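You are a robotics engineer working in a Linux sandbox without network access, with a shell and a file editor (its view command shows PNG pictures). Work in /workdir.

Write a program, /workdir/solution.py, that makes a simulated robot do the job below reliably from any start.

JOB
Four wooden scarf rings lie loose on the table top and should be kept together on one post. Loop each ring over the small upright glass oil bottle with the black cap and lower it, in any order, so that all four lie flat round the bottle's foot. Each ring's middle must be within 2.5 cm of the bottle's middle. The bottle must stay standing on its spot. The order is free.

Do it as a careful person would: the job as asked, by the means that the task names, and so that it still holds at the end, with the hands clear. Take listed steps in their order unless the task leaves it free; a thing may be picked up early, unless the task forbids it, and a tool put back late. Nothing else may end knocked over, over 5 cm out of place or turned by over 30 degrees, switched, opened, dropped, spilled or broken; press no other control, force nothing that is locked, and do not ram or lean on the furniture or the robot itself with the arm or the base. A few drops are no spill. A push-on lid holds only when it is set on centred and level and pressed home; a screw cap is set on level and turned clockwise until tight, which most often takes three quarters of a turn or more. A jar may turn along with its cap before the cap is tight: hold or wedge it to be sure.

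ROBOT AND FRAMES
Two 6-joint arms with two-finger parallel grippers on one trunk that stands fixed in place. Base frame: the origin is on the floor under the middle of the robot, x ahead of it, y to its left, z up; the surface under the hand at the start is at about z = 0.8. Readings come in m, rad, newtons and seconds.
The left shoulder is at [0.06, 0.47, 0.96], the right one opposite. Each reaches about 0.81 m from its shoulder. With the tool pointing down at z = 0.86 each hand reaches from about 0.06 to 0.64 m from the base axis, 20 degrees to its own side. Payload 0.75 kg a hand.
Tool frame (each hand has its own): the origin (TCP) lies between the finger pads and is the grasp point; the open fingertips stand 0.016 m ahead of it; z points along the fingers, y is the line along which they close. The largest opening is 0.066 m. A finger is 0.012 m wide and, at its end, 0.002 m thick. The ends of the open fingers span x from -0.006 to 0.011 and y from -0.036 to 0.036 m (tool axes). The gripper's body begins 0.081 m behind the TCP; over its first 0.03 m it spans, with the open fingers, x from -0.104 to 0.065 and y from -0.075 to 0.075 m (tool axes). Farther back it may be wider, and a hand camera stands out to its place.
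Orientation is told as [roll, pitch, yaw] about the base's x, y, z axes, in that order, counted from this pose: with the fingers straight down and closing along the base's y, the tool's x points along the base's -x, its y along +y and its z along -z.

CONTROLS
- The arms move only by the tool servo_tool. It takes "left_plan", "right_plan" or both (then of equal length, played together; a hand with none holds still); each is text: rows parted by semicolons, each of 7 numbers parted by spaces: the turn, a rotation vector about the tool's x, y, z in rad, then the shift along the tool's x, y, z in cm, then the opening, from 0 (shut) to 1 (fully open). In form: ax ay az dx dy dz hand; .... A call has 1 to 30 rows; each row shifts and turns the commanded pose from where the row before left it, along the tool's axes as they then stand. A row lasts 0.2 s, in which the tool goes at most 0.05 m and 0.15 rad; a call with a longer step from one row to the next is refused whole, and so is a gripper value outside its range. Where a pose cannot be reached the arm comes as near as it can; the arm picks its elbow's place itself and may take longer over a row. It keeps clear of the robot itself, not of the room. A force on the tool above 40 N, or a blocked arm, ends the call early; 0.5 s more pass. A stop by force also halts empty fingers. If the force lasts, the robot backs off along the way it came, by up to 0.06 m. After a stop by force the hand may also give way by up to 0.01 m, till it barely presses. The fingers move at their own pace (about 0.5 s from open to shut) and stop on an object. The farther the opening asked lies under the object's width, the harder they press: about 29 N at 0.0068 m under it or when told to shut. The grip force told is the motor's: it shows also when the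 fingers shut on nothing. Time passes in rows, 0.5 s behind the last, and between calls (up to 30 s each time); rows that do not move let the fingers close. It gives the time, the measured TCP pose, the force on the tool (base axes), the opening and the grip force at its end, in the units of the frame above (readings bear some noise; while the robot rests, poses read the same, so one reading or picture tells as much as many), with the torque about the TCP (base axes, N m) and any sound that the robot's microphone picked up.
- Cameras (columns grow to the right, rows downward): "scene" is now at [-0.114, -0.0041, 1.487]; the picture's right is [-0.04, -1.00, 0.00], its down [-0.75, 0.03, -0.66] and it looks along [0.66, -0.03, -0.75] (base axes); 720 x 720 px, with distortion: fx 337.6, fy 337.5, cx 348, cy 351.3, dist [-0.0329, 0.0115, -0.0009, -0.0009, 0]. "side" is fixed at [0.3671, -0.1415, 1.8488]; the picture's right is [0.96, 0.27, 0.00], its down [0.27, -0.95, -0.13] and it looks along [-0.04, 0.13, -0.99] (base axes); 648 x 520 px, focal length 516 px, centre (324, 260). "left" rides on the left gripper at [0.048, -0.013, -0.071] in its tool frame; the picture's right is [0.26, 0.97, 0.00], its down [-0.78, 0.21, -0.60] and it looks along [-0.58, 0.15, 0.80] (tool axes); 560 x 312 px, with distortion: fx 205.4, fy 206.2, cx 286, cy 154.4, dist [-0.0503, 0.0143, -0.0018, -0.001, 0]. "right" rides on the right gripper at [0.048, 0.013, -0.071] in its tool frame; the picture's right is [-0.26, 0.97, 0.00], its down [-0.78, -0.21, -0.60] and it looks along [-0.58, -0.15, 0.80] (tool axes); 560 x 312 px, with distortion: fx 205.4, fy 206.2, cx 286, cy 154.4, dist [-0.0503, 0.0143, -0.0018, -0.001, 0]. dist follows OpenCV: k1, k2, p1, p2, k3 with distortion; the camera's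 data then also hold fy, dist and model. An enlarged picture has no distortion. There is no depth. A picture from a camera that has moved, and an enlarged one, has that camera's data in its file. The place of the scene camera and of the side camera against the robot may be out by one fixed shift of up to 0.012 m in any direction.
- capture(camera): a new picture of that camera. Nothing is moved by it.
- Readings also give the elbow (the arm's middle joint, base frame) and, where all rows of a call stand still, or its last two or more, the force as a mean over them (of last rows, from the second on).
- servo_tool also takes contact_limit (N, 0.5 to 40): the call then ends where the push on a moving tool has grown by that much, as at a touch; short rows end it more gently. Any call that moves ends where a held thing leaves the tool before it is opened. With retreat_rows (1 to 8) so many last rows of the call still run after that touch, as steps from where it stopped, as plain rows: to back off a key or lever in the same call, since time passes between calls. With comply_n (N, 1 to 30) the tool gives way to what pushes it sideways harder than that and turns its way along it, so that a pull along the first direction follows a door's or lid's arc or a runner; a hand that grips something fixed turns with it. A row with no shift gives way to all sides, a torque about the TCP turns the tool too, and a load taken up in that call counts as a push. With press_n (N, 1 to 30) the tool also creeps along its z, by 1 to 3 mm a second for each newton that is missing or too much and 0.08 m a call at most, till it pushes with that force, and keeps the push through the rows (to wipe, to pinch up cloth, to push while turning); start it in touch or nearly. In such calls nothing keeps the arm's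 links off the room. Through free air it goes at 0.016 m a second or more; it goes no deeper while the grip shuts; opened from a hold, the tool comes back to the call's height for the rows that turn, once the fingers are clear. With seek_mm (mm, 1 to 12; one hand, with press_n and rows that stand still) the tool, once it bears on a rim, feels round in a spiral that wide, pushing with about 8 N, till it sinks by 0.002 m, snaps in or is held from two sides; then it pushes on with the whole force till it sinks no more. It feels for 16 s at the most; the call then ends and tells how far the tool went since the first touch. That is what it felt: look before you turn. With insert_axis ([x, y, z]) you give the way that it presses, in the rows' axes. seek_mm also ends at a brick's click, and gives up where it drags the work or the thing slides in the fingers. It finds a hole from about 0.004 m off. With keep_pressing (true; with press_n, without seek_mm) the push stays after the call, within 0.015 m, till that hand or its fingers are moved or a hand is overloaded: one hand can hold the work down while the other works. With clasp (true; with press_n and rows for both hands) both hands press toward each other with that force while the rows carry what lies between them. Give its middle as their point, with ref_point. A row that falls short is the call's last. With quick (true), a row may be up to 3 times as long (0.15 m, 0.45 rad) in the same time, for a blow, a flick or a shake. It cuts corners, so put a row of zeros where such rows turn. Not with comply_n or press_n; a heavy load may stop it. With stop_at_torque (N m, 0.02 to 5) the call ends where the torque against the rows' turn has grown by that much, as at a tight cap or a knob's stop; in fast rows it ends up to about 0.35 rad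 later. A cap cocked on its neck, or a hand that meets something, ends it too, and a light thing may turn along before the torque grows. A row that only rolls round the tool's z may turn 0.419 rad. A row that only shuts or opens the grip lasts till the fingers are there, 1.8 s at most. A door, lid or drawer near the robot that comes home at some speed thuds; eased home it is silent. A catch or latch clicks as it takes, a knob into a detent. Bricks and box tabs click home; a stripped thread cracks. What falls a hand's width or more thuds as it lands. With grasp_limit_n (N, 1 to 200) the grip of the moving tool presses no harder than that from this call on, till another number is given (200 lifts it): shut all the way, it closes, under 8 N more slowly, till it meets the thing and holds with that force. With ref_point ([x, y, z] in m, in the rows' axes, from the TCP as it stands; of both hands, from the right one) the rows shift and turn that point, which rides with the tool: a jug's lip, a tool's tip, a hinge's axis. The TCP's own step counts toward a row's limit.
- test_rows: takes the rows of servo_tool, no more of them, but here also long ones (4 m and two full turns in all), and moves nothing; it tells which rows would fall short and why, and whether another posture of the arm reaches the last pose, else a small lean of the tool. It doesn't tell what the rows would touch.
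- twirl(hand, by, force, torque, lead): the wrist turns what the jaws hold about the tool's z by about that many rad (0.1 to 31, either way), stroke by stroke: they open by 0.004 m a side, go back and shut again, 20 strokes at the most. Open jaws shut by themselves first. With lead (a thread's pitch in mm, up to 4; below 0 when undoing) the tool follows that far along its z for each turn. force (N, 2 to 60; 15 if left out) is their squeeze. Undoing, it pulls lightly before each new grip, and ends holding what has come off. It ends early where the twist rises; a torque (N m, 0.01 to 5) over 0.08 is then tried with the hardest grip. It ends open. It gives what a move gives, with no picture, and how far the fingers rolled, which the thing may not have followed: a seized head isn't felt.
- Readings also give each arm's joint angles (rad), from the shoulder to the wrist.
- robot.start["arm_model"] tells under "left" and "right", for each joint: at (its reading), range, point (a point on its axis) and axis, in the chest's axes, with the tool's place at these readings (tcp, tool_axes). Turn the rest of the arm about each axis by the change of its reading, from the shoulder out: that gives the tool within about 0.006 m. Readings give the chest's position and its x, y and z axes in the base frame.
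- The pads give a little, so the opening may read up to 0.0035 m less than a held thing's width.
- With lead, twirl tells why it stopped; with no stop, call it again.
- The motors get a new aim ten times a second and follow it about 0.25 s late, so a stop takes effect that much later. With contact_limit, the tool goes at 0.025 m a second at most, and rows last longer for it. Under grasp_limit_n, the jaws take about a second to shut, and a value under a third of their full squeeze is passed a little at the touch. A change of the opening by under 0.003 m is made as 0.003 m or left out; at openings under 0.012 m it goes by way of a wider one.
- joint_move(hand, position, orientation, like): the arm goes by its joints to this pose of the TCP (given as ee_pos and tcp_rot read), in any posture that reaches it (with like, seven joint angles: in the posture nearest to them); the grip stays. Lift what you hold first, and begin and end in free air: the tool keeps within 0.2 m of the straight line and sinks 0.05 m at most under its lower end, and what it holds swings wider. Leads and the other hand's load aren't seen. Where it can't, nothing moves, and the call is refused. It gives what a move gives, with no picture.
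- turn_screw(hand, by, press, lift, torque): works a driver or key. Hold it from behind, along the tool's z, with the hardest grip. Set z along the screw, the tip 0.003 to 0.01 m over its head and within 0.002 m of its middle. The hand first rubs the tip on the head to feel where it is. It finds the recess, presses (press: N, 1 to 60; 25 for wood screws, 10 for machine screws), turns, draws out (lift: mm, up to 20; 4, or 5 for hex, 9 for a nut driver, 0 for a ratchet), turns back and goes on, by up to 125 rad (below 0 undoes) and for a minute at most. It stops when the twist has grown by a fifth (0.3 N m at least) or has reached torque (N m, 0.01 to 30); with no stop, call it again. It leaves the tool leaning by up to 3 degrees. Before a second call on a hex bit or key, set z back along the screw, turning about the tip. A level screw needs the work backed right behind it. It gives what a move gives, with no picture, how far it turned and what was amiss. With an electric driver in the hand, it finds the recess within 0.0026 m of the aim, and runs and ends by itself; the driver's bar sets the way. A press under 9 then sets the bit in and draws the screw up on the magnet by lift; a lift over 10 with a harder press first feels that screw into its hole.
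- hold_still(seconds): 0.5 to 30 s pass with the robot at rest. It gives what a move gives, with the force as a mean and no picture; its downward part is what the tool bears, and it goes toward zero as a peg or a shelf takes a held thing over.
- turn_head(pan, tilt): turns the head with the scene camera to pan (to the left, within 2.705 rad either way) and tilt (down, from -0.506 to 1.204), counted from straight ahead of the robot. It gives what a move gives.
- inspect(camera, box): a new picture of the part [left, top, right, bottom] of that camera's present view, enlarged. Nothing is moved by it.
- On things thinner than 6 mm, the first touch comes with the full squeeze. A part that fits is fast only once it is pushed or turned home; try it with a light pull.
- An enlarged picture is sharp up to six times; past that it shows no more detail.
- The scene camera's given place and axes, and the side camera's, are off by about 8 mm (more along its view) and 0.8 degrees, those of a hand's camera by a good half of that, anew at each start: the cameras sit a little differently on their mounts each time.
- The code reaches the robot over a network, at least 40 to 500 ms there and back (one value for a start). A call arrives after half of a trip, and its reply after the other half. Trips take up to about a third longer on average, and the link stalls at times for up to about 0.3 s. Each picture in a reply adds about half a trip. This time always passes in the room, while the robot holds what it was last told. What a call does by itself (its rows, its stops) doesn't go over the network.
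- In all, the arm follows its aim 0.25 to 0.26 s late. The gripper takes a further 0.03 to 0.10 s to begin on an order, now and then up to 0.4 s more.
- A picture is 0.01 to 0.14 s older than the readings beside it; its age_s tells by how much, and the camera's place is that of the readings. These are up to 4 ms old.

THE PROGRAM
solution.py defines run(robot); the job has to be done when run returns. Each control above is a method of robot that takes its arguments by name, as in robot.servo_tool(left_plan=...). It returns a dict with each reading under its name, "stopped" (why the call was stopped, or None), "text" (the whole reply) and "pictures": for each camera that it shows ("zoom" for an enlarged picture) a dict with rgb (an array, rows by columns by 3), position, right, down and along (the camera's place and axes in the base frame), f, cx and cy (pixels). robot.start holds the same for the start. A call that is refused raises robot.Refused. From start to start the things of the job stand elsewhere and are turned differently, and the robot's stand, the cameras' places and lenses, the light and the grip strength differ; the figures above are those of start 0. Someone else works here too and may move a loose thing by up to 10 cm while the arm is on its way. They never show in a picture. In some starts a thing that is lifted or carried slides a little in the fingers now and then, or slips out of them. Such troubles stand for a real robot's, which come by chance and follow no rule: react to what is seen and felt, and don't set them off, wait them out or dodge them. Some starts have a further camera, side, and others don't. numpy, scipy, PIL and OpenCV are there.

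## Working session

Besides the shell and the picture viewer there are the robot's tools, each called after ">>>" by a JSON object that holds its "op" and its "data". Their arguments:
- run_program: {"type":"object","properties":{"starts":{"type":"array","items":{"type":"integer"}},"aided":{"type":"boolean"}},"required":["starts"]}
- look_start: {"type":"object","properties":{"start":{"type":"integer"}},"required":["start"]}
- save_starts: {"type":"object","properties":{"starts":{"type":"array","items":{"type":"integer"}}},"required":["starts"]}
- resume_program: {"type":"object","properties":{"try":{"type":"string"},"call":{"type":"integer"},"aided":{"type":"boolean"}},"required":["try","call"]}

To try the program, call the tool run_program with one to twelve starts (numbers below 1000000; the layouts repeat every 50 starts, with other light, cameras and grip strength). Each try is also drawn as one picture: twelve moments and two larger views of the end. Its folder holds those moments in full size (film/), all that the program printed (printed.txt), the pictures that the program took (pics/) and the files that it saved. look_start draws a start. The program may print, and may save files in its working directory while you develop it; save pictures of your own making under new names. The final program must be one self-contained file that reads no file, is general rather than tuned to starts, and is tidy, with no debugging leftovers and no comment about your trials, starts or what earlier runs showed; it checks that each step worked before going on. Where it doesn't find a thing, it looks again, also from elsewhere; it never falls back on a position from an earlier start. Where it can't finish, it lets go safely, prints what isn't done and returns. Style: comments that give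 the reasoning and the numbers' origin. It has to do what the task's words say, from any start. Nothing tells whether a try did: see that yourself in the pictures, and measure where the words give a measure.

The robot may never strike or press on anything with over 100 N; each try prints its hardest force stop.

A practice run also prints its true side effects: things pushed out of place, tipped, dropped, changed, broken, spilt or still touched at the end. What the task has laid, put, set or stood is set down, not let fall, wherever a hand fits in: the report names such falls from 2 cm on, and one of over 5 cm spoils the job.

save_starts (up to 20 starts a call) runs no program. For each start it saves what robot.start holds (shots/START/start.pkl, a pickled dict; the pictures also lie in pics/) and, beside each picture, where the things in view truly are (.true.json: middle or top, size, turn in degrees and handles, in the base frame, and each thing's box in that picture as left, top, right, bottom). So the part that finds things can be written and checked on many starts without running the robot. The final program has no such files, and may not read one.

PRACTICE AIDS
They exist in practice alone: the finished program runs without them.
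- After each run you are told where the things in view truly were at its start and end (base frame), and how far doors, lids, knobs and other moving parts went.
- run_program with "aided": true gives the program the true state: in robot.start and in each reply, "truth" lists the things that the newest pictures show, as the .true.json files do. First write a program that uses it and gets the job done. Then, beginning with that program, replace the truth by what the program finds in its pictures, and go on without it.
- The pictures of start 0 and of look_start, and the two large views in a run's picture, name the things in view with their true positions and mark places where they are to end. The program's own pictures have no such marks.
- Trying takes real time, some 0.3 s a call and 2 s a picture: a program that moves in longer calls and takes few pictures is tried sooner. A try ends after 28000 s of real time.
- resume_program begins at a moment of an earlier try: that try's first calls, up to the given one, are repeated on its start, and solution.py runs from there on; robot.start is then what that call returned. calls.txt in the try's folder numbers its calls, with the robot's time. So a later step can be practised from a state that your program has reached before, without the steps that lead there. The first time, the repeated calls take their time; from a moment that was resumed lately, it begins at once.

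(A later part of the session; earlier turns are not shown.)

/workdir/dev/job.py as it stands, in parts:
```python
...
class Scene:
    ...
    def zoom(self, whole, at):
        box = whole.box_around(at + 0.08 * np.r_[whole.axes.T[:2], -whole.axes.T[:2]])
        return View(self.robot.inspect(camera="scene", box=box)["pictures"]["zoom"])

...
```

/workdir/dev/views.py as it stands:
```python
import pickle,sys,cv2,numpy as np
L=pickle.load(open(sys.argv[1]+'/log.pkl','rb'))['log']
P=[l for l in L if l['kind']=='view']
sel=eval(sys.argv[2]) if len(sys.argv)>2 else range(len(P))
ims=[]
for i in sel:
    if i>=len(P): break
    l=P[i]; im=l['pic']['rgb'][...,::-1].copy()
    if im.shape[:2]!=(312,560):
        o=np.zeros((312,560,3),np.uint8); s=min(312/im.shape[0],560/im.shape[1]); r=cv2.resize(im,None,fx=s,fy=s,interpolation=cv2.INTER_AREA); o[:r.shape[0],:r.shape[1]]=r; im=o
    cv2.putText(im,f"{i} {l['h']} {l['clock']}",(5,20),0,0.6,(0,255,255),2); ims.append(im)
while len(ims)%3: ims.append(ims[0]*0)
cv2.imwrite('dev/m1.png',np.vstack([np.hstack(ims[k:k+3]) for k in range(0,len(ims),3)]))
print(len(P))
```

```bash
cd /workdir && cut -c1-150 runs/008_start0/printed.txt | head -150; cat runs/008_start0/calls.txt | cut -c1-150 | head -20
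```

```text
      4.7 left to [0.38 0.47 1.03] err [-2.5  0.4 -3.2] [-0.8  0.4 -0.2] q [-0.03 -0.31  1.98  0.02  1.22  1.53] F [8.9, -1.5, 2.5] w 0.0181 
      9.3 right to [ 0.38 -0.47  1.03] err [-0.9  0.2 -2.8] [0.8 0.5 0.3] q [-0.03 -0.31  1.97  0.02  1.22  1.53] F [-0.2, 0.9, 6.4] w 0.0176 
  scene bottle [ 0.4887 -0.0445  0.8002] 0.87 1.0
  scene ring [0.3088 0.106  0.8037] 0.93 1.0
  scene ring [ 0.2815 -0.0556  0.8036] 0.91 1.0
  scene ring [0.4349 0.2201 0.8035] 0.88 1.0
  scene ring [ 0.4972 -0.3308  0.8033] 0.85 1.0
  scene ring [ 0.2333 -0.0319  0.8035] 0.1 1.0
  scene ring [ 0.2294 -0.0681  0.8035] 0.1 1.0
== ring [0.309 0.106 0.804] right
     16.0 right to [0.3018 0.0801 0.918 ] err [  4.4  -4.1 -11. ] [-1.5 -0.1 -0.3] q [1.13 0.76 0.88 0.03 1.27 1.39] F [-11.4, -26.9, -4.2] w 0.0176 
  ring [0.2932 0.1178 0.8106] 2.5 0.99 0.73 [ 32.6 -22.6  93.7]
     18.5 right to [0.2762 0.0891 0.8698] err [1.9 3.3 1.5] [ 0.4 -0.1 -0.1] q [ 1.21  0.77  0.99 -0.05  1.12  1.76] F [3.3, 6.6, 5.9] w 0.0176 
  ring [0.2976 0.113  0.8082] 0.0 0.99 0.88 [ -5.3 -15.5  61. ]
     20.1 right to [0.2804 0.0845 0.8323] err [-0.3 -0.8  0.4] [-0.3 -0.2 -0.3] q [1.18 0.78 1.1  0.01 1.   1.73] F [1.3, 7.2, 6.4] w 0.0176 
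  ring [0.2986 0.1129 0.8085] 0.0 1.0 0.65 [-0.5  1.2 25.4]
     21.8 right to [0.2833 0.0881 0.8172] err [-1.3 -0.5 -0.9] [0.1 0.1 0.4] q [1.18 0.82 1.09 0.01 0.97 1.73] F [-9.9, -21.9, 1.8] w 0.0176 
  ring [0.2984 0.1131 0.8085] 0.0 0.86 0.62 [-0.5  1.4  8.5]
     23.6 right to [0.2847 0.091  0.8056] err [0.3 2.1 2.1] [ 0.3 -0.   0.1] q [1.18 0.85 1.05 0.01 0.97 1.74] F [-10.6, -25.5, 0.9] w 0.0176 
     27.4 right to [0.2856 0.0941 0.918 ] err [-0.1 -1.9 -3. ] [-0.4  0.4  0. ] q [1.18 0.75 0.87 0.01 1.25 1.74] F [-2.2, -3.8, -10.1] w 0.0064 
  held 0.0064 [-0.9 22.3  5.2] [0.3 2.9 0.1] [-0.2  0.7 -0.4] 1.0 0.48
     30.4 right to [ 0.4704 -0.0618  0.918 ] err [-2.2 -0.3 -1. ] [ 0.3  0.5 -0.4] q [0.75 0.53 1.3  0.08 0.92 1.53] F [17.9, 19.3, -0.1] w 0.0063 
  held 0.0063 [-0.7 25.2  5.3] [-0.   0.1 -0.1] [-0.7 -0.1 -0.6] 1.0 0.48
  bottle [ 0.4799 -0.0318  0.8   ] 1.0 0.82 0.76
  ring off [  5.7 -11.5 122.6]
     32.5 right to [ 0.4628 -0.0509  0.8916] err [ 1.2 -0.3  0.8] [-0.4 -0.2  0.2] q [0.78 0.57 1.32 0.08 0.86 1.53] F [3.7, 1.9, 6.4] w 0.0063 
  held 0.0063 [-0.7 25.3  5.3] [ 0.   0.  -0.1] [-0.2  0.   0. ] 1.0 0.48
  bottle [ 0.4802 -0.0341  0.8002] 0.1 0.79 0.66
  ring off [ 1.9  0.5 97.7]
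     34.3 right to [ 0.462  -0.0515  0.8653] err [-0.5  1.   0.6] [0.3 0.1 0. ] q [0.77 0.59 1.37 0.1  0.78 1.52] F [2.7, 3.7, 6.2] w 0.0063 
  held 0.0063 [-0.7 25.3  5.2] [ 0.1 -0.1 -0.4] [-0.1  0.4  0.1] 0.99 0.48
  bottle [ 0.4801 -0.0348  0.8018] 0.1 0.89 0.39
  ring off [-0.4  1.4 70. ]
     36.1 right to [ 0.462  -0.0519  0.8438] err [-0.6  0.8  0.2] [ 0.2 -0.1  0. ] q [0.78 0.62 1.39 0.1  0.72 1.52] F [3.7, 3.1, 6.5] w 0.0063 
  held 0.0063 [-0.5 25.3  4.8] [-0.   0.  -0.1] [-0.4 -0.6 -0.2] 0.95 0.48
  bottle [ 0.4786 -0.0347  0.8035] 0.0 0.78 0.23
  ring off [ 0.9  0.8 46.6]
     38.2 right to [ 0.4605 -0.0519  0.814 ] err [ 0.5  0.1 -0.1] [ 0.  -0.3 -0.1] q [0.78 0.67 1.42 0.1  0.65 1.51] F [3.4, 4.4, 6.0] w 0.0063 
  held 0.0063 [-0.6 25.3  4.7] [ 0.1 -0.1 -0.1] [0.5 0.5 0.1] 0.82 0.48
  bottle [ 0.4871 -0.0323  0.7953] 0.0 0.62 0.23
  ring off [-8.1 -2.5 24.8]
     40.0 right to [ 0.4691 -0.0494  0.7978] err [0.6 3.3 7.9] [ 0.4 -0.1  0.2] q [0.77 0.71 1.37 0.12 0.65 1.49] F [-15.0, -13.3, 9.6] w 0.0062 
  held 0.0062 [-0.5 25.2  4.6] [-0.2 -0.7  1.9] [-4.2  2.6 -0.6] 0.86 0.48
  bottle [ 0.4871 -0.0291  0.7965] 0.0 0.61 0.18
  ring off [ 0.8  0.1 13.4]
     43.6 right to [ 0.4626 -0.0538  0.8343] err [-2.5 -2.5 -9.7] [-0.6  0.9  0.1] q [0.77 0.64 1.43 0.12 0.68 1.49] F [16.1, 15.5, -6.9] w 0.0122 
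     45.7 right to [ 0.4602 -0.0563  0.918 ] err [-1.6 -1.3 -1.1] [ 0.   0.2 -0.1] q [0.77 0.51 1.32 0.1  0.91 1.52] F [-0.7, -1.9, -9.0] w 0.0122 
     47.1 right to [ 0.4585 -0.0576  0.918 ] err [ 0.1  0.3 -0.3] [-0.   0.   0.1] q [0.77 0.51 1.31 0.1  0.92 1.52] F [-0.7, -2.5, -9.3] w 0.0122 
     50.7 right to [ 0.38 -0.47  1.03] err [-1.9 -1.1 -0.1] [ 1.  -0.1 -0.2] q [-0.06 -0.28  1.93  0.07  1.29  1.51] F [1.4, 2.0, -9.8] w 0.0181 
  scene bottle [ 0.5008 -0.0318  0.8005] 0.85 0.91
  scene ring [ 0.2815 -0.0557  0.8036] 0.9 1.0
  scene ring [0.4349 0.2201 0.8035] 0.88 1.0
  scene ring [ 0.4971 -0.3308  0.8033] 0.86 1.0
  scene ring [ 0.2281 -0.0475  0.8035] 0.1 1.0
  scene ring [ 0.228  -0.0571  0.8035] 0.09 1.0
== ring [ 0.281 -0.056  0.804] left
     55.9 left to [ 0.2745 -0.0297  0.918 ] err [ 4.5  2.8 -8.9] [ 1.2 -0.7  0.2] q [1.14 0.52 1.3  0.03 1.08 1.39] F [-8.1, 19.1, -3.2] w 0.0181 
  ring [ 0.2739 -0.0409  0.8013] 1.9 0.99 1.0 [  9.   42.4 100.2]
     57.9 left to [ 0.264  -0.0092  0.8605] err [ 3.  -0.9  2.9] [-0.1 -0.2 -0.2] q [1.14 0.49 1.51 0.04 0.88 1.42] F [9.2, -18.1, -2.7] w 0.0181 
  ring [ 0.2658 -0.0437  0.8014] 0.0 0.97 0.88 [10.3 11.2 61.3]
     59.7 left to [ 0.2561 -0.0119  0.8256] err [-0.5 -0.4  0.4] [0.2 0.2 0.1] q [ 1.18  0.54  1.56 -0.03  0.77  1.49] F [2.0, -3.2, 4.6] w 0.0181 
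  ring [ 0.2653 -0.0456  0.8022] 0.0 1.0 0.62 [ 0.3 -1.3 25. ]
     61.3 left to [ 0.2568 -0.0177  0.8109] err [-0.9  1.1 -0.9] [ 0.   0.  -0.1] q [ 1.19  0.58  1.55 -0.04  0.75  1.5 ] F [-5.9, 14.4, 3.0] w 0.0181
  ring [ 0.2654 -0.0461  0.8026] 0.0 1.0 0.58 [-0.5 -2.   8.3]
     63.1 left to [ 0.2578 -0.0211  0.7997] err [-0.4 -1.   2.4] [-0.3  0.1  0.1] q [ 1.19  0.62  1.52 -0.04  0.75  1.51] F [-6.2, 17.3, 7.0] w 0.0184
     67.0 left to [ 0.258  -0.0235  0.918 ] err [-0.5  2.  -3.1] [0.4 0.1 0.3] q [ 1.19  0.46  1.38 -0.04  1.05  1.5 ] F [0.8, 1.5, -9.1] w 0.0058 
  held 0.0058 [ -0.5 -23.3   4.9] [ 0.9 -2.1 -0.2] [-0.3 -1.  -2.9] 1.0 0.46
     70.0 left to [ 0.4846 -0.0127  0.918 ] err [-1.5 -2.6 -1.6] [-0.2  0.4 -0.4] q [ 0.86  0.79  0.84 -0.05  1.08  1.58] F [-19.4, 22.7, -5.0] w 0.00
  held 0.0058 [  0.4 -25.3   4.7] [-0.2  0.1 -0.2] [-0.3  0.3 -0.2] 1.0 0.46
  bottle [ 0.4852 -0.0179  0.793 ] 1.5 0.75 0.61
  ring off [ 10.8 -15.3 129.9]
     72.3 left to [ 0.4723 -0.0002  0.8852] err [ 0.3 -0.3  2.4] [0.1 0.1 0.1] q [ 0.86  0.74  1.02 -0.05  0.97  1.59] F [17.4, -22.5, -0.4] w 0.0058 
  held 0.0058 [  0.2 -25.3   4.5] [-0.  -0.1  0.2] [ 0.1 -0.2 -0.1] 1.0 0.46
  bottle [ 0.4865 -0.02    0.7948] 1.1 0.89 0.5
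  ring off [ 1.2  1.9 98.8]
     74.4 left to [ 0.4715 -0.0025  0.8604] err [-0.  -0.2 -2.5] [-0.3 -0.2  0.3] q [ 0.86  0.78  1.05 -0.06  0.92  1.6 ] F [4.5, -3.8, 4.9] w 0.0058 
  held 0.0058 [  0.2 -25.4   4.7] [ 0.2  0.1 -0.5] [ 0.6 -0.3  0.1] 0.95 0.46
  bottle [ 0.4866 -0.0214  0.7964] 0.1 0.96 0.35
  ring off [ 1.2 -0.1 68.1]
     76.0 left to [ 0.4703 -0.0026  0.8385] err [ 0.7 -0.5  0.1] [ 0.1  0.3 -0. ] q [ 0.86  0.81  1.06 -0.06  0.89  1.6 ] F [4.2, -3.3, 5.1] w 0.0058 
  held 0.0058 [  0.4 -25.3   4.2] [-0.1 -0.1 -0.1] [ 0.2 -0.4 -0.1] 0.93 0.46
  bottle [ 0.4845 -0.0213  0.7992] 0.0 0.68 0.16
  ring off [ 2.7 -0.6 45.8]
     77.8 left to [ 0.4683 -0.0025  0.8167] err [-0.5  1.8 -0.5] [ 0.1 -0.2 -0. ] q [ 0.87  0.82  1.11 -0.07  0.82  1.61] F [5.3, -4.1, 5.1] w 0.0058 
  held 0.0058 [  0.3 -25.4   4.1] [ 0.2 -0.3  0. ] [-0.2  0.4  0.4] 0.58 0.46
     80.3 left to [ 0.4678 -0.0007  0.918 ] err [-0.1 -1.2  2.4] [-0.2  0.   0.2] q [ 0.87  0.72  0.95 -0.06  1.09  1.6 ] F [-1.8, 2.1, -7.3] w 0.0058
     84.3 left to [0.38 0.47 1.03] err [ 2.8 -1.1 -1.7] [-0.8 -0.1 -0.1] q [ 0.01 -0.31  1.98 -0.04  1.2   1.59] F [3.8, -1.5, -5.4] w 0.0178 
  scene bottle [ 0.5017 -0.0318  0.8005] 0.74 0.84
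  scene ring [0.4348 0.2201 0.8035] 0.87 1.0
  scene ring [ 0.4971 -0.3307  0.8033] 0.88 1.0
  scene ring [0.5197 0.0191 0.8036] 0.06 1.0
  scene ring [ 0.5243 -0.0842  0.8036] 0.08 1.0
  scene ring [ 0.4523 -0.0231  0.8035] 0.1 1.0
== ring [0.435 0.22  0.804] left
     88.3 left to [0.4158 0.2391 0.918 ] err [ 0.5  4.2 -2.6] [ 0.6  0.1 -0.1] q [0.55 0.14 1.86 0.   0.91 1.33] F [-11.7, 8.3, -0.9] w 0.0178 
  ring [0.4171 0.2299 0.8043] 1.1 1.0 1.0 [  8.7  44.8 103. ]
     90.4 left to [0.394  0.254  0.8634] err [0.7 0.  1.2] [ 0.1 -0.1  0.2] q [0.55 0.15 2.04 0.02 0.71 1.31] F [2.5, -1.6, 6.1] w 0.0178 
  ring [0.414  0.2292 0.8035] 0.0 1.0 0.85 [ 3.  11.2 60.2]
     92.0 left to [0.3912 0.2534 0.8276] err [-1.  -1.1 -0.3] [-0.4  0.   0.1] q [0.55 0.22 2.11 0.06 0.56 1.26] F [2.9, -1.9, 4.9] w 0.0178 
  ring [0.4134 0.2274 0.8033] 0.0 1.0 0.62 [-0.  -0.6 25.2]
     93.6 left to [0.3935 0.2487 0.812 ] err [-0.7 -0.2  0.3] [-0.   0.1 -0.6] q [0.56 0.27 2.1  0.05 0.53 1.26] F [-9.1, 7.2, 4.2] w 0.0178 
  ring [0.4135 0.2276 0.8032] 0.0 1.0 0.6 [-1.  -0.2  9.4]
     95.6 left to [0.3958 0.2467 0.8003] err [0.  0.6 2.3] [0.1 0.  0.2] q [0.56 0.3  2.09 0.04 0.5  1.27] F [-13.0, 10.1, 10.3] w 0.0184 
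     99.5 left to [0.3979 0.2462 0.918 ] err [-3.7  1.1 -3.8] [ 0.3  0.7 -0.2] q [0.56 0.07 1.96 0.03 0.86 1.29] F [-0.9, 0.7, -9.2] w 0.0063 
  held 0.0063 [  1.3 -23.8   5.2] [-0.5 -1.4  0.1] [-0.   0.3 -0.4] 1.0 0.46
    102.9 left to [ 0.4857 -0.0124  0.918 ] err [ 2.7 -1.6 -2.3] [ 0.6 -0.  -0.2] q [ 0.86  0.83  0.75 -0.05  1.15  1.57] F [-20.3, 25.5, -5.3] w 0.00
  held 0.0063 [  0.8 -25.2   5.3] [-0.1  0.1  0.1] [ 0.4  0.1 -0.3] 1.0 0.46
  bottle [ 0.4867 -0.018   0.8012] 2.6 0.62 0.68
  ring off [ 17.   -9.9 120.2]
    105.0 left to [ 0.4714 -0.0046  0.8938] err [-0.2 -0.1  3.7] [-0.4 -0.3  0.5] q [ 0.88  0.76  0.94 -0.09  1.06  1.62] F [17.6, -18.2, -0.5] w 0.00
  held 0.0062 [  0.7 -25.1   5.4] [-0.  -0.1  0.2] [ 0.4  0.  -0.2] 1.0 0.46
  bottle [ 0.4877 -0.025   0.7949] 2.1 0.85 0.58
  ring off [ -2.5  -2.1 108.1]
    107.2 left to [ 0.474  -0.0021  0.8595] err [-0.4  0.6 -2.9] [ 0.4 -0.1 -0. ] q [ 0.86  0.8   1.01 -0.05  0.96  1.59] F [3.0, -5.6, 5.9] w 0.0062 
  held 0.0062 [  0.7 -25.2   5.6] [ 0.2  0.1 -0.4] [ 0.4  0.  -0.1] 0.92 0.46
  bottle [ 0.4876 -0.0212  0.795 ] 0.2 0.96 0.38
  ring off [ 2.   0.5 66.8]
    108.8 left to [ 0.4715 -0.0021  0.8371] err [ 0.1  0.1 -2.2] [-0.3  0.2 -0.1] q [ 0.86  0.81  1.06 -0.04  0.89  1.59] F [-6.0, 6.5, 1.8] w 0.0062 
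  held 0.0062 [  0.9 -25.1   5.2] [ 0.   0.  -0.3] [ 0.1 -0.   0.7] 0.89 0.46
  bottle [ 0.4852 -0.0213  0.7985] 0.0 0.85 0.16
  ring off [ 2.2  0.1 42.2]
    110.4 left to [ 0.4694 -0.0021  0.823 ] err [0.2 0.5 0.4] [ 0.2  0.2 -0.1] q [ 0.86  0.83  1.07 -0.05  0.87  1.6 ] F [3.8, -4.4, 6.0] w 0.0062 
  held 0.0062 [  0.9 -25.1   4.9] [ 0.2 -0.2 -0.5] [0.7 0.8 0.2] 0.66 0.46
  bottle [ 0.4832 -0.021   0.8004] 0.0 1.0 0.11
  ring off [ 2.1  0.  29.1]
    111.8 left to [ 0.4676 -0.0016  0.8169] err [-0.2  0.2 -1.4] [-0.  -0.   0.1] q [ 0.87  0.83  1.1  -0.06  0.84  1.61] F [6.2, -4.7, 4.4] w 0.0062 
  held 0.0062 [  1.1 -25.3   4.4] [ 0.8  1.6 -1.2] [-1.9 -1.1 -1.3] 0.66 0.46
  bottle [ 0.4833 -0.021   0.8001] 0.0 0.91 0.2
  ring off [-2.1  1.2 22. ]
    115.5 left to [0.4587 0.0081 0.8421] err [ 0.2 -1.5  5. ] [-0.3 -0.5  0.1] q [ 0.87  0.73  1.16 -0.06  0.86  1.62] F [16.6, -17.4, -4.1] w 0.0122 
    117.3 left to [0.4589 0.0066 0.918 ] err [-0.8  0.3  0.2] [0.1 0.2 0.1] q [ 0.87  0.67  1.05 -0.05  1.05  1.6 ] F [-2.3, 2.2, -8.5] w 0.0122 
    118.7 left to [0.4581 0.0069 0.918 ] err [ 0.  -0.   1.3] [-0. -0. -0.] q [ 0.87  0.66  1.04 -0.05  1.05  1.6 ] F [-1.6, -0.8, -7.8] w 0.0122 
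    122.8 left to [0.38 0.47 1.03] err [ 0.7 -0.3 -5.2] [-1.   0.1  0.2] q [ 0.01 -0.31  1.98 -0.04  1.2   1.59] F [-0.3, -1.1, -9.1] w 0.0181 
  scene bottle [ 0.5017 -0.0319  0.8005] 0.86 0.72
  scene ring [ 0.4972 -0.3309  0.8033] 0.88 1.0
  scene ring [0.5216 0.0215 0.8035] 0.08 1.0
  scene ring [0.4702 0.0045 0.8035] 0.1 1.0
  scene ring [0.4936 0.0188 0.8034] 0.07 1.0
== ring [ 0.497 -0.331  0.803] right
    126.1 right to [ 0.4712 -0.3378  0.918 ] err [-0.3 -1.  -0.8] [-0.2  0.1 -0. ] q [0.28 0.17 1.81 0.06 0.95 1.57] F [-14.7, -5.1, -1.5] w 0.0181 
  ring [ 0.4936 -0.314   0.8065] 2.2 0.99 0.9 [ 22.6 -30.4 106.4]
    128.1 right to [ 0.4604 -0.3172  0.8657] err [ 2.  -0.1  1.8] [-0.2 -0.   0.6] q [ 0.36  0.24  1.89 -0.02  0.8   1.84] F [3.3, 1.1, 6.4] w 0.0181 
  ring [ 0.4864 -0.316   0.8052] 0.0 0.99 0.9 [ -1.  -18.2  59.5]
    129.8 right to [ 0.4533 -0.3192  0.8293] err [-0.6 -1.1 -1.3] [-0.2  0.1 -0.3] q [ 0.37  0.27  2.01 -0.05  0.6   1.9 ] F [2.8, -0.2, 6.5] w 0.0181
  ring [ 0.4865 -0.3176  0.8053] 0.0 1.0 0.67 [-0.5  1.  23.8]
    131.4 right to [ 0.4575 -0.3203  0.814 ] err [-1.4  0.9 -0.4] [-0.1  0.1  0.1] q [ 0.37  0.32  2.01 -0.07  0.57  1.91] F [-13.0, -3.9, 4.2] w 0.01
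  ring [ 0.4864 -0.3177  0.8048] 0.0 1.0 0.62 [-1.   1.1  9.4]
    133.4 right to [ 0.4604 -0.32    0.8019] err [1.  0.8 2.5] [ 0.1 -0.2 -0.1] q [ 0.37  0.35  2.   -0.07  0.54  1.92] F [-15.6, -5.8, 7.3] w 0.0185 
    137.3 right to [ 0.463  -0.3188  0.918 ] err [-2.2 -2.8 -5.6] [-0.5  0.6 -0.3] q [ 0.37  0.14  1.87 -0.05  0.88  1.89] F [-0.9, -1.4, -10.4] w 0.0
  held 0.0065 [-0.8 22.8  5.1] [ 0.2  2.5 -0.3] [ 0.2  0.3 -0.8] 1.0 0.48
1 4.7 s servo_tool
2 9.3 s servo_tool
3 10.5 s turn_head
4 10.6 s capture
5 10.9 s inspect
6 16.0 s servo_tool
7 16.2 s capture
8 18.5 s servo_tool
9 18.6 s capture
10 20.1 s servo_tool
11 20.2 s capture
12 21.8 s servo_tool
13 21.9 s capture
14 23.6 s servo_tool
15 25.2 s servo_tool
16 27.4 s servo_tool
17 27.6 s capture
18 30.4 s servo_tool
19 30.6 s capture
20 32.5 s servo_tool
```

View /workdir/runs/008_start0/film.png

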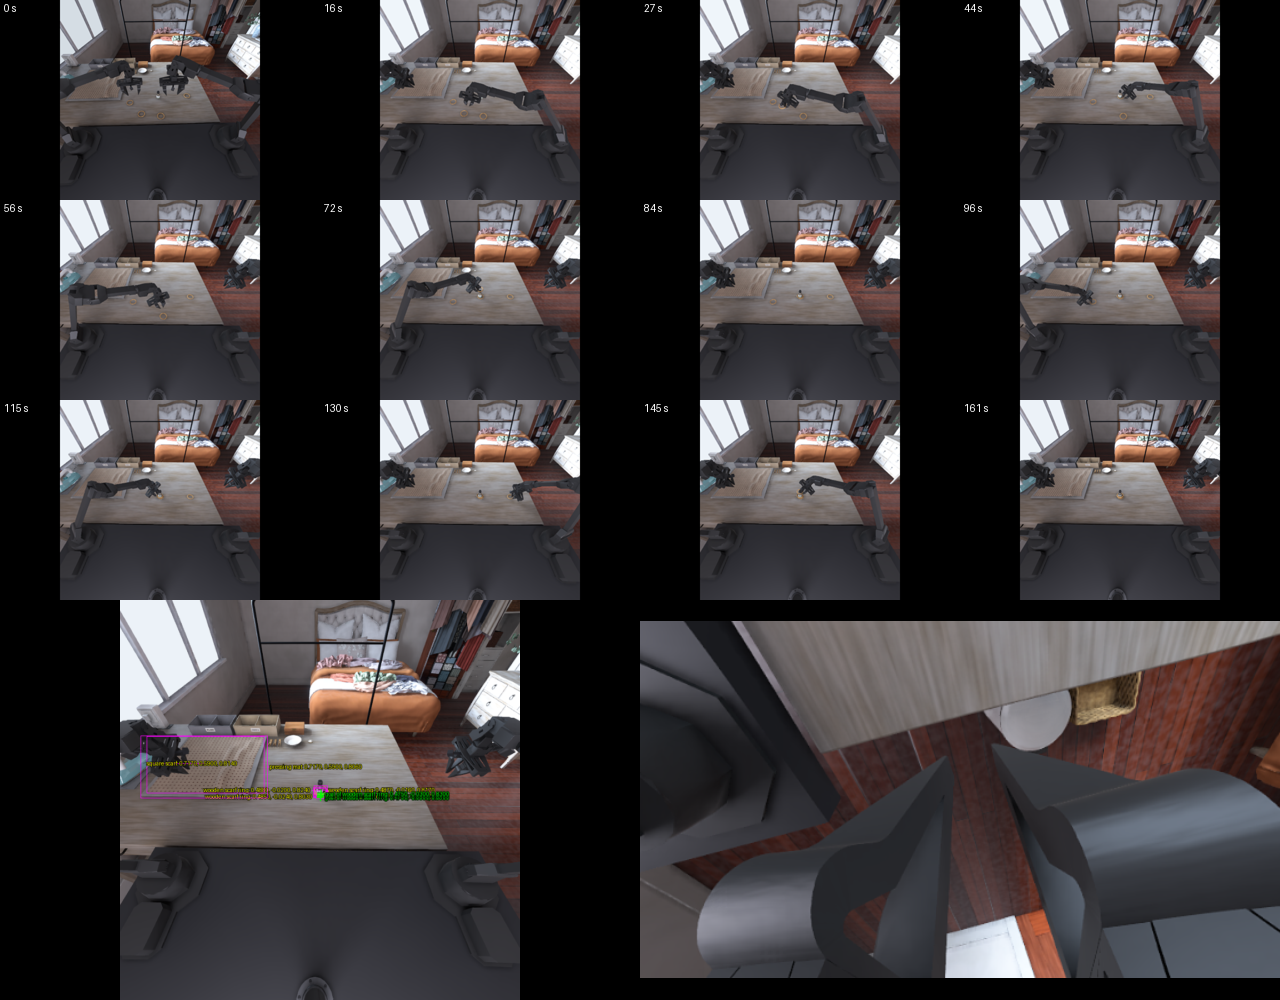

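```bash
cd /workdir && python3 dev/views.py runs/008_start0 "[5,6,7,8,9,10,12,45,46,47,48,49,50,51,52]"; python3 - <<'EOF'
import pickle
L=pickle.load(open('/workdir/runs/008_start0/log.pkl','rb'))['log']
print([(i,l['clock']) for i,l in enumerate([l for l in L if l['kind']=='view'])])
EOF
```

```text
49
[(0, 16.0), (1, 18.5), (2, 20.1), (3, 21.8), (4, 27.4), (5, 30.4), (6, 32.5), (7, 34.3), (8, 36.1), (9, 38.2), (10, 40.0), (11, 41.6), (12, 45.7), (13, 55.9), (14, 57.9), (15, 59.7), (16, 61.3), (17, 67.0), (18, 70.0), (19, 72.3), (20, 74.4), (21, 76.0), (22, 77.8), (23, 88.3), (24, 90.4), (25, 92.0), (26, 93.6), (27, 99.5), (28, 102.9), (29, 105.0), (30, 107.2), (31, 108.8), (32, 110.4), (33, 111.8), (34, 113.5), (35, 117.3), (36, 126.1), (37, 128.1), (38, 129.8), (39, 131.4), (40, 137.3), (41, 140.7), (42, 142.8), (43, 145.0), (44, 146.8), (45, 148.4), (46, 150.1), (47, 151.7), (48, 155.6)]
```

View /workdir/dev/m1.png

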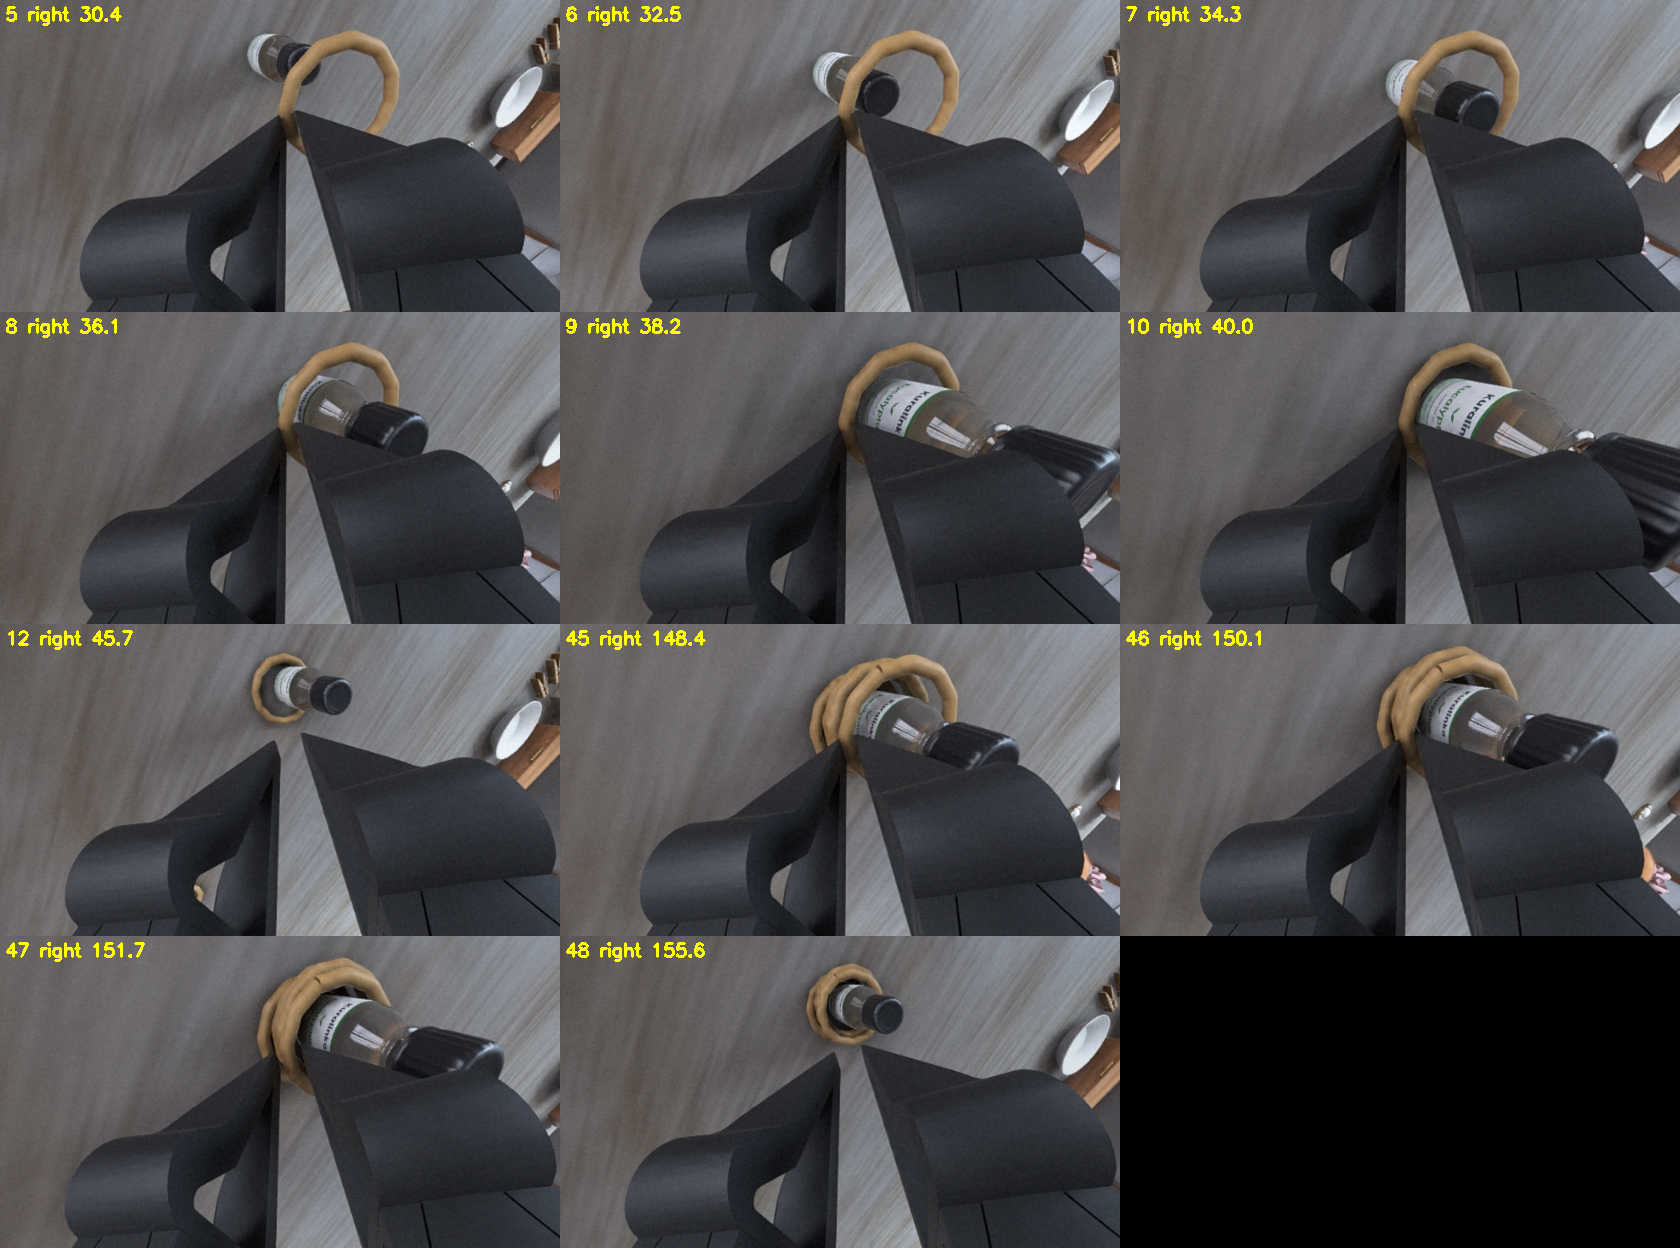

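```bash
cd /workdir && python3 - <<'EOF'
import cv2,numpy as np,glob,pickle
fs=sorted(glob.glob('runs/005_start*/pics/*zoom.png'))+sorted(glob.glob('runs/004_start*/pics/*zoom.png'))+sorted(glob.glob('runs/008_start0/pics/*zoom.png'))
for f in fs: print(f,cv2.imread(f).shape)
L=[l for l in pickle.load(open('runs/008_start0/log.pkl','rb'))['log'] if l['kind']=='view']
a=[cv2.resize(L[i]['pic']['rgb'][20:180,250:530,::-1],None,fx=3,fy=3,interpolation=cv2.INTER_CUBIC) for i in (8,9,21,22)]
top=np.vstack([np.hstack(a[:2]),np.hstack(a[2:])])
z=[cv2.imread(f) for f in sorted(glob.glob('runs/008_start0/pics/*zoom.png'))]
z=np.hstack([cv2.resize(z[i],(560,560)) for i in (0,2,4)])
cv2.imwrite('dev/m1.png',np.vstack([top,z]))
EOF
```

```text
runs/005_start0/pics/038_zoom.png (312, 560, 3)
runs/005_start0/pics/052_zoom.png (312, 560, 3)
runs/005_start0/pics/089_zoom.png (312, 560, 3)
runs/005_start0/pics/102_zoom.png (312, 560, 3)
runs/005_start2/pics/038_zoom.png (312, 560, 3)
runs/005_start2/pics/051_zoom.png (312, 560, 3)
runs/005_start2/pics/087_zoom.png (312, 560, 3)
runs/005_start2/pics/100_zoom.png (312, 560, 3)
runs/004_start0/pics/002_zoom.png (720, 720, 3)
runs/004_start0/pics/003_zoom.png (720, 720, 3)
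runs/004_start0/pics/004_zoom.png (520, 648, 3)
runs/004_start0/pics/011_zoom.png (720, 720, 3)
runs/004_start0/pics/012_zoom.png (312, 560, 3)
runs/004_start0/pics/013_zoom.png (312, 560, 3)
runs/004_start0/pics/015_zoom.png (720, 720, 3)
runs/008_start0/pics/006_zoom.png (720, 720, 3)
runs/008_start0/pics/046_zoom.png (720, 720, 3)
runs/008_start0/pics/078_zoom.png (720, 720, 3)
runs/008_start0/pics/117_zoom.png (720, 720, 3)
runs/008_start0/pics/154_zoom.png (720, 720, 3)
```

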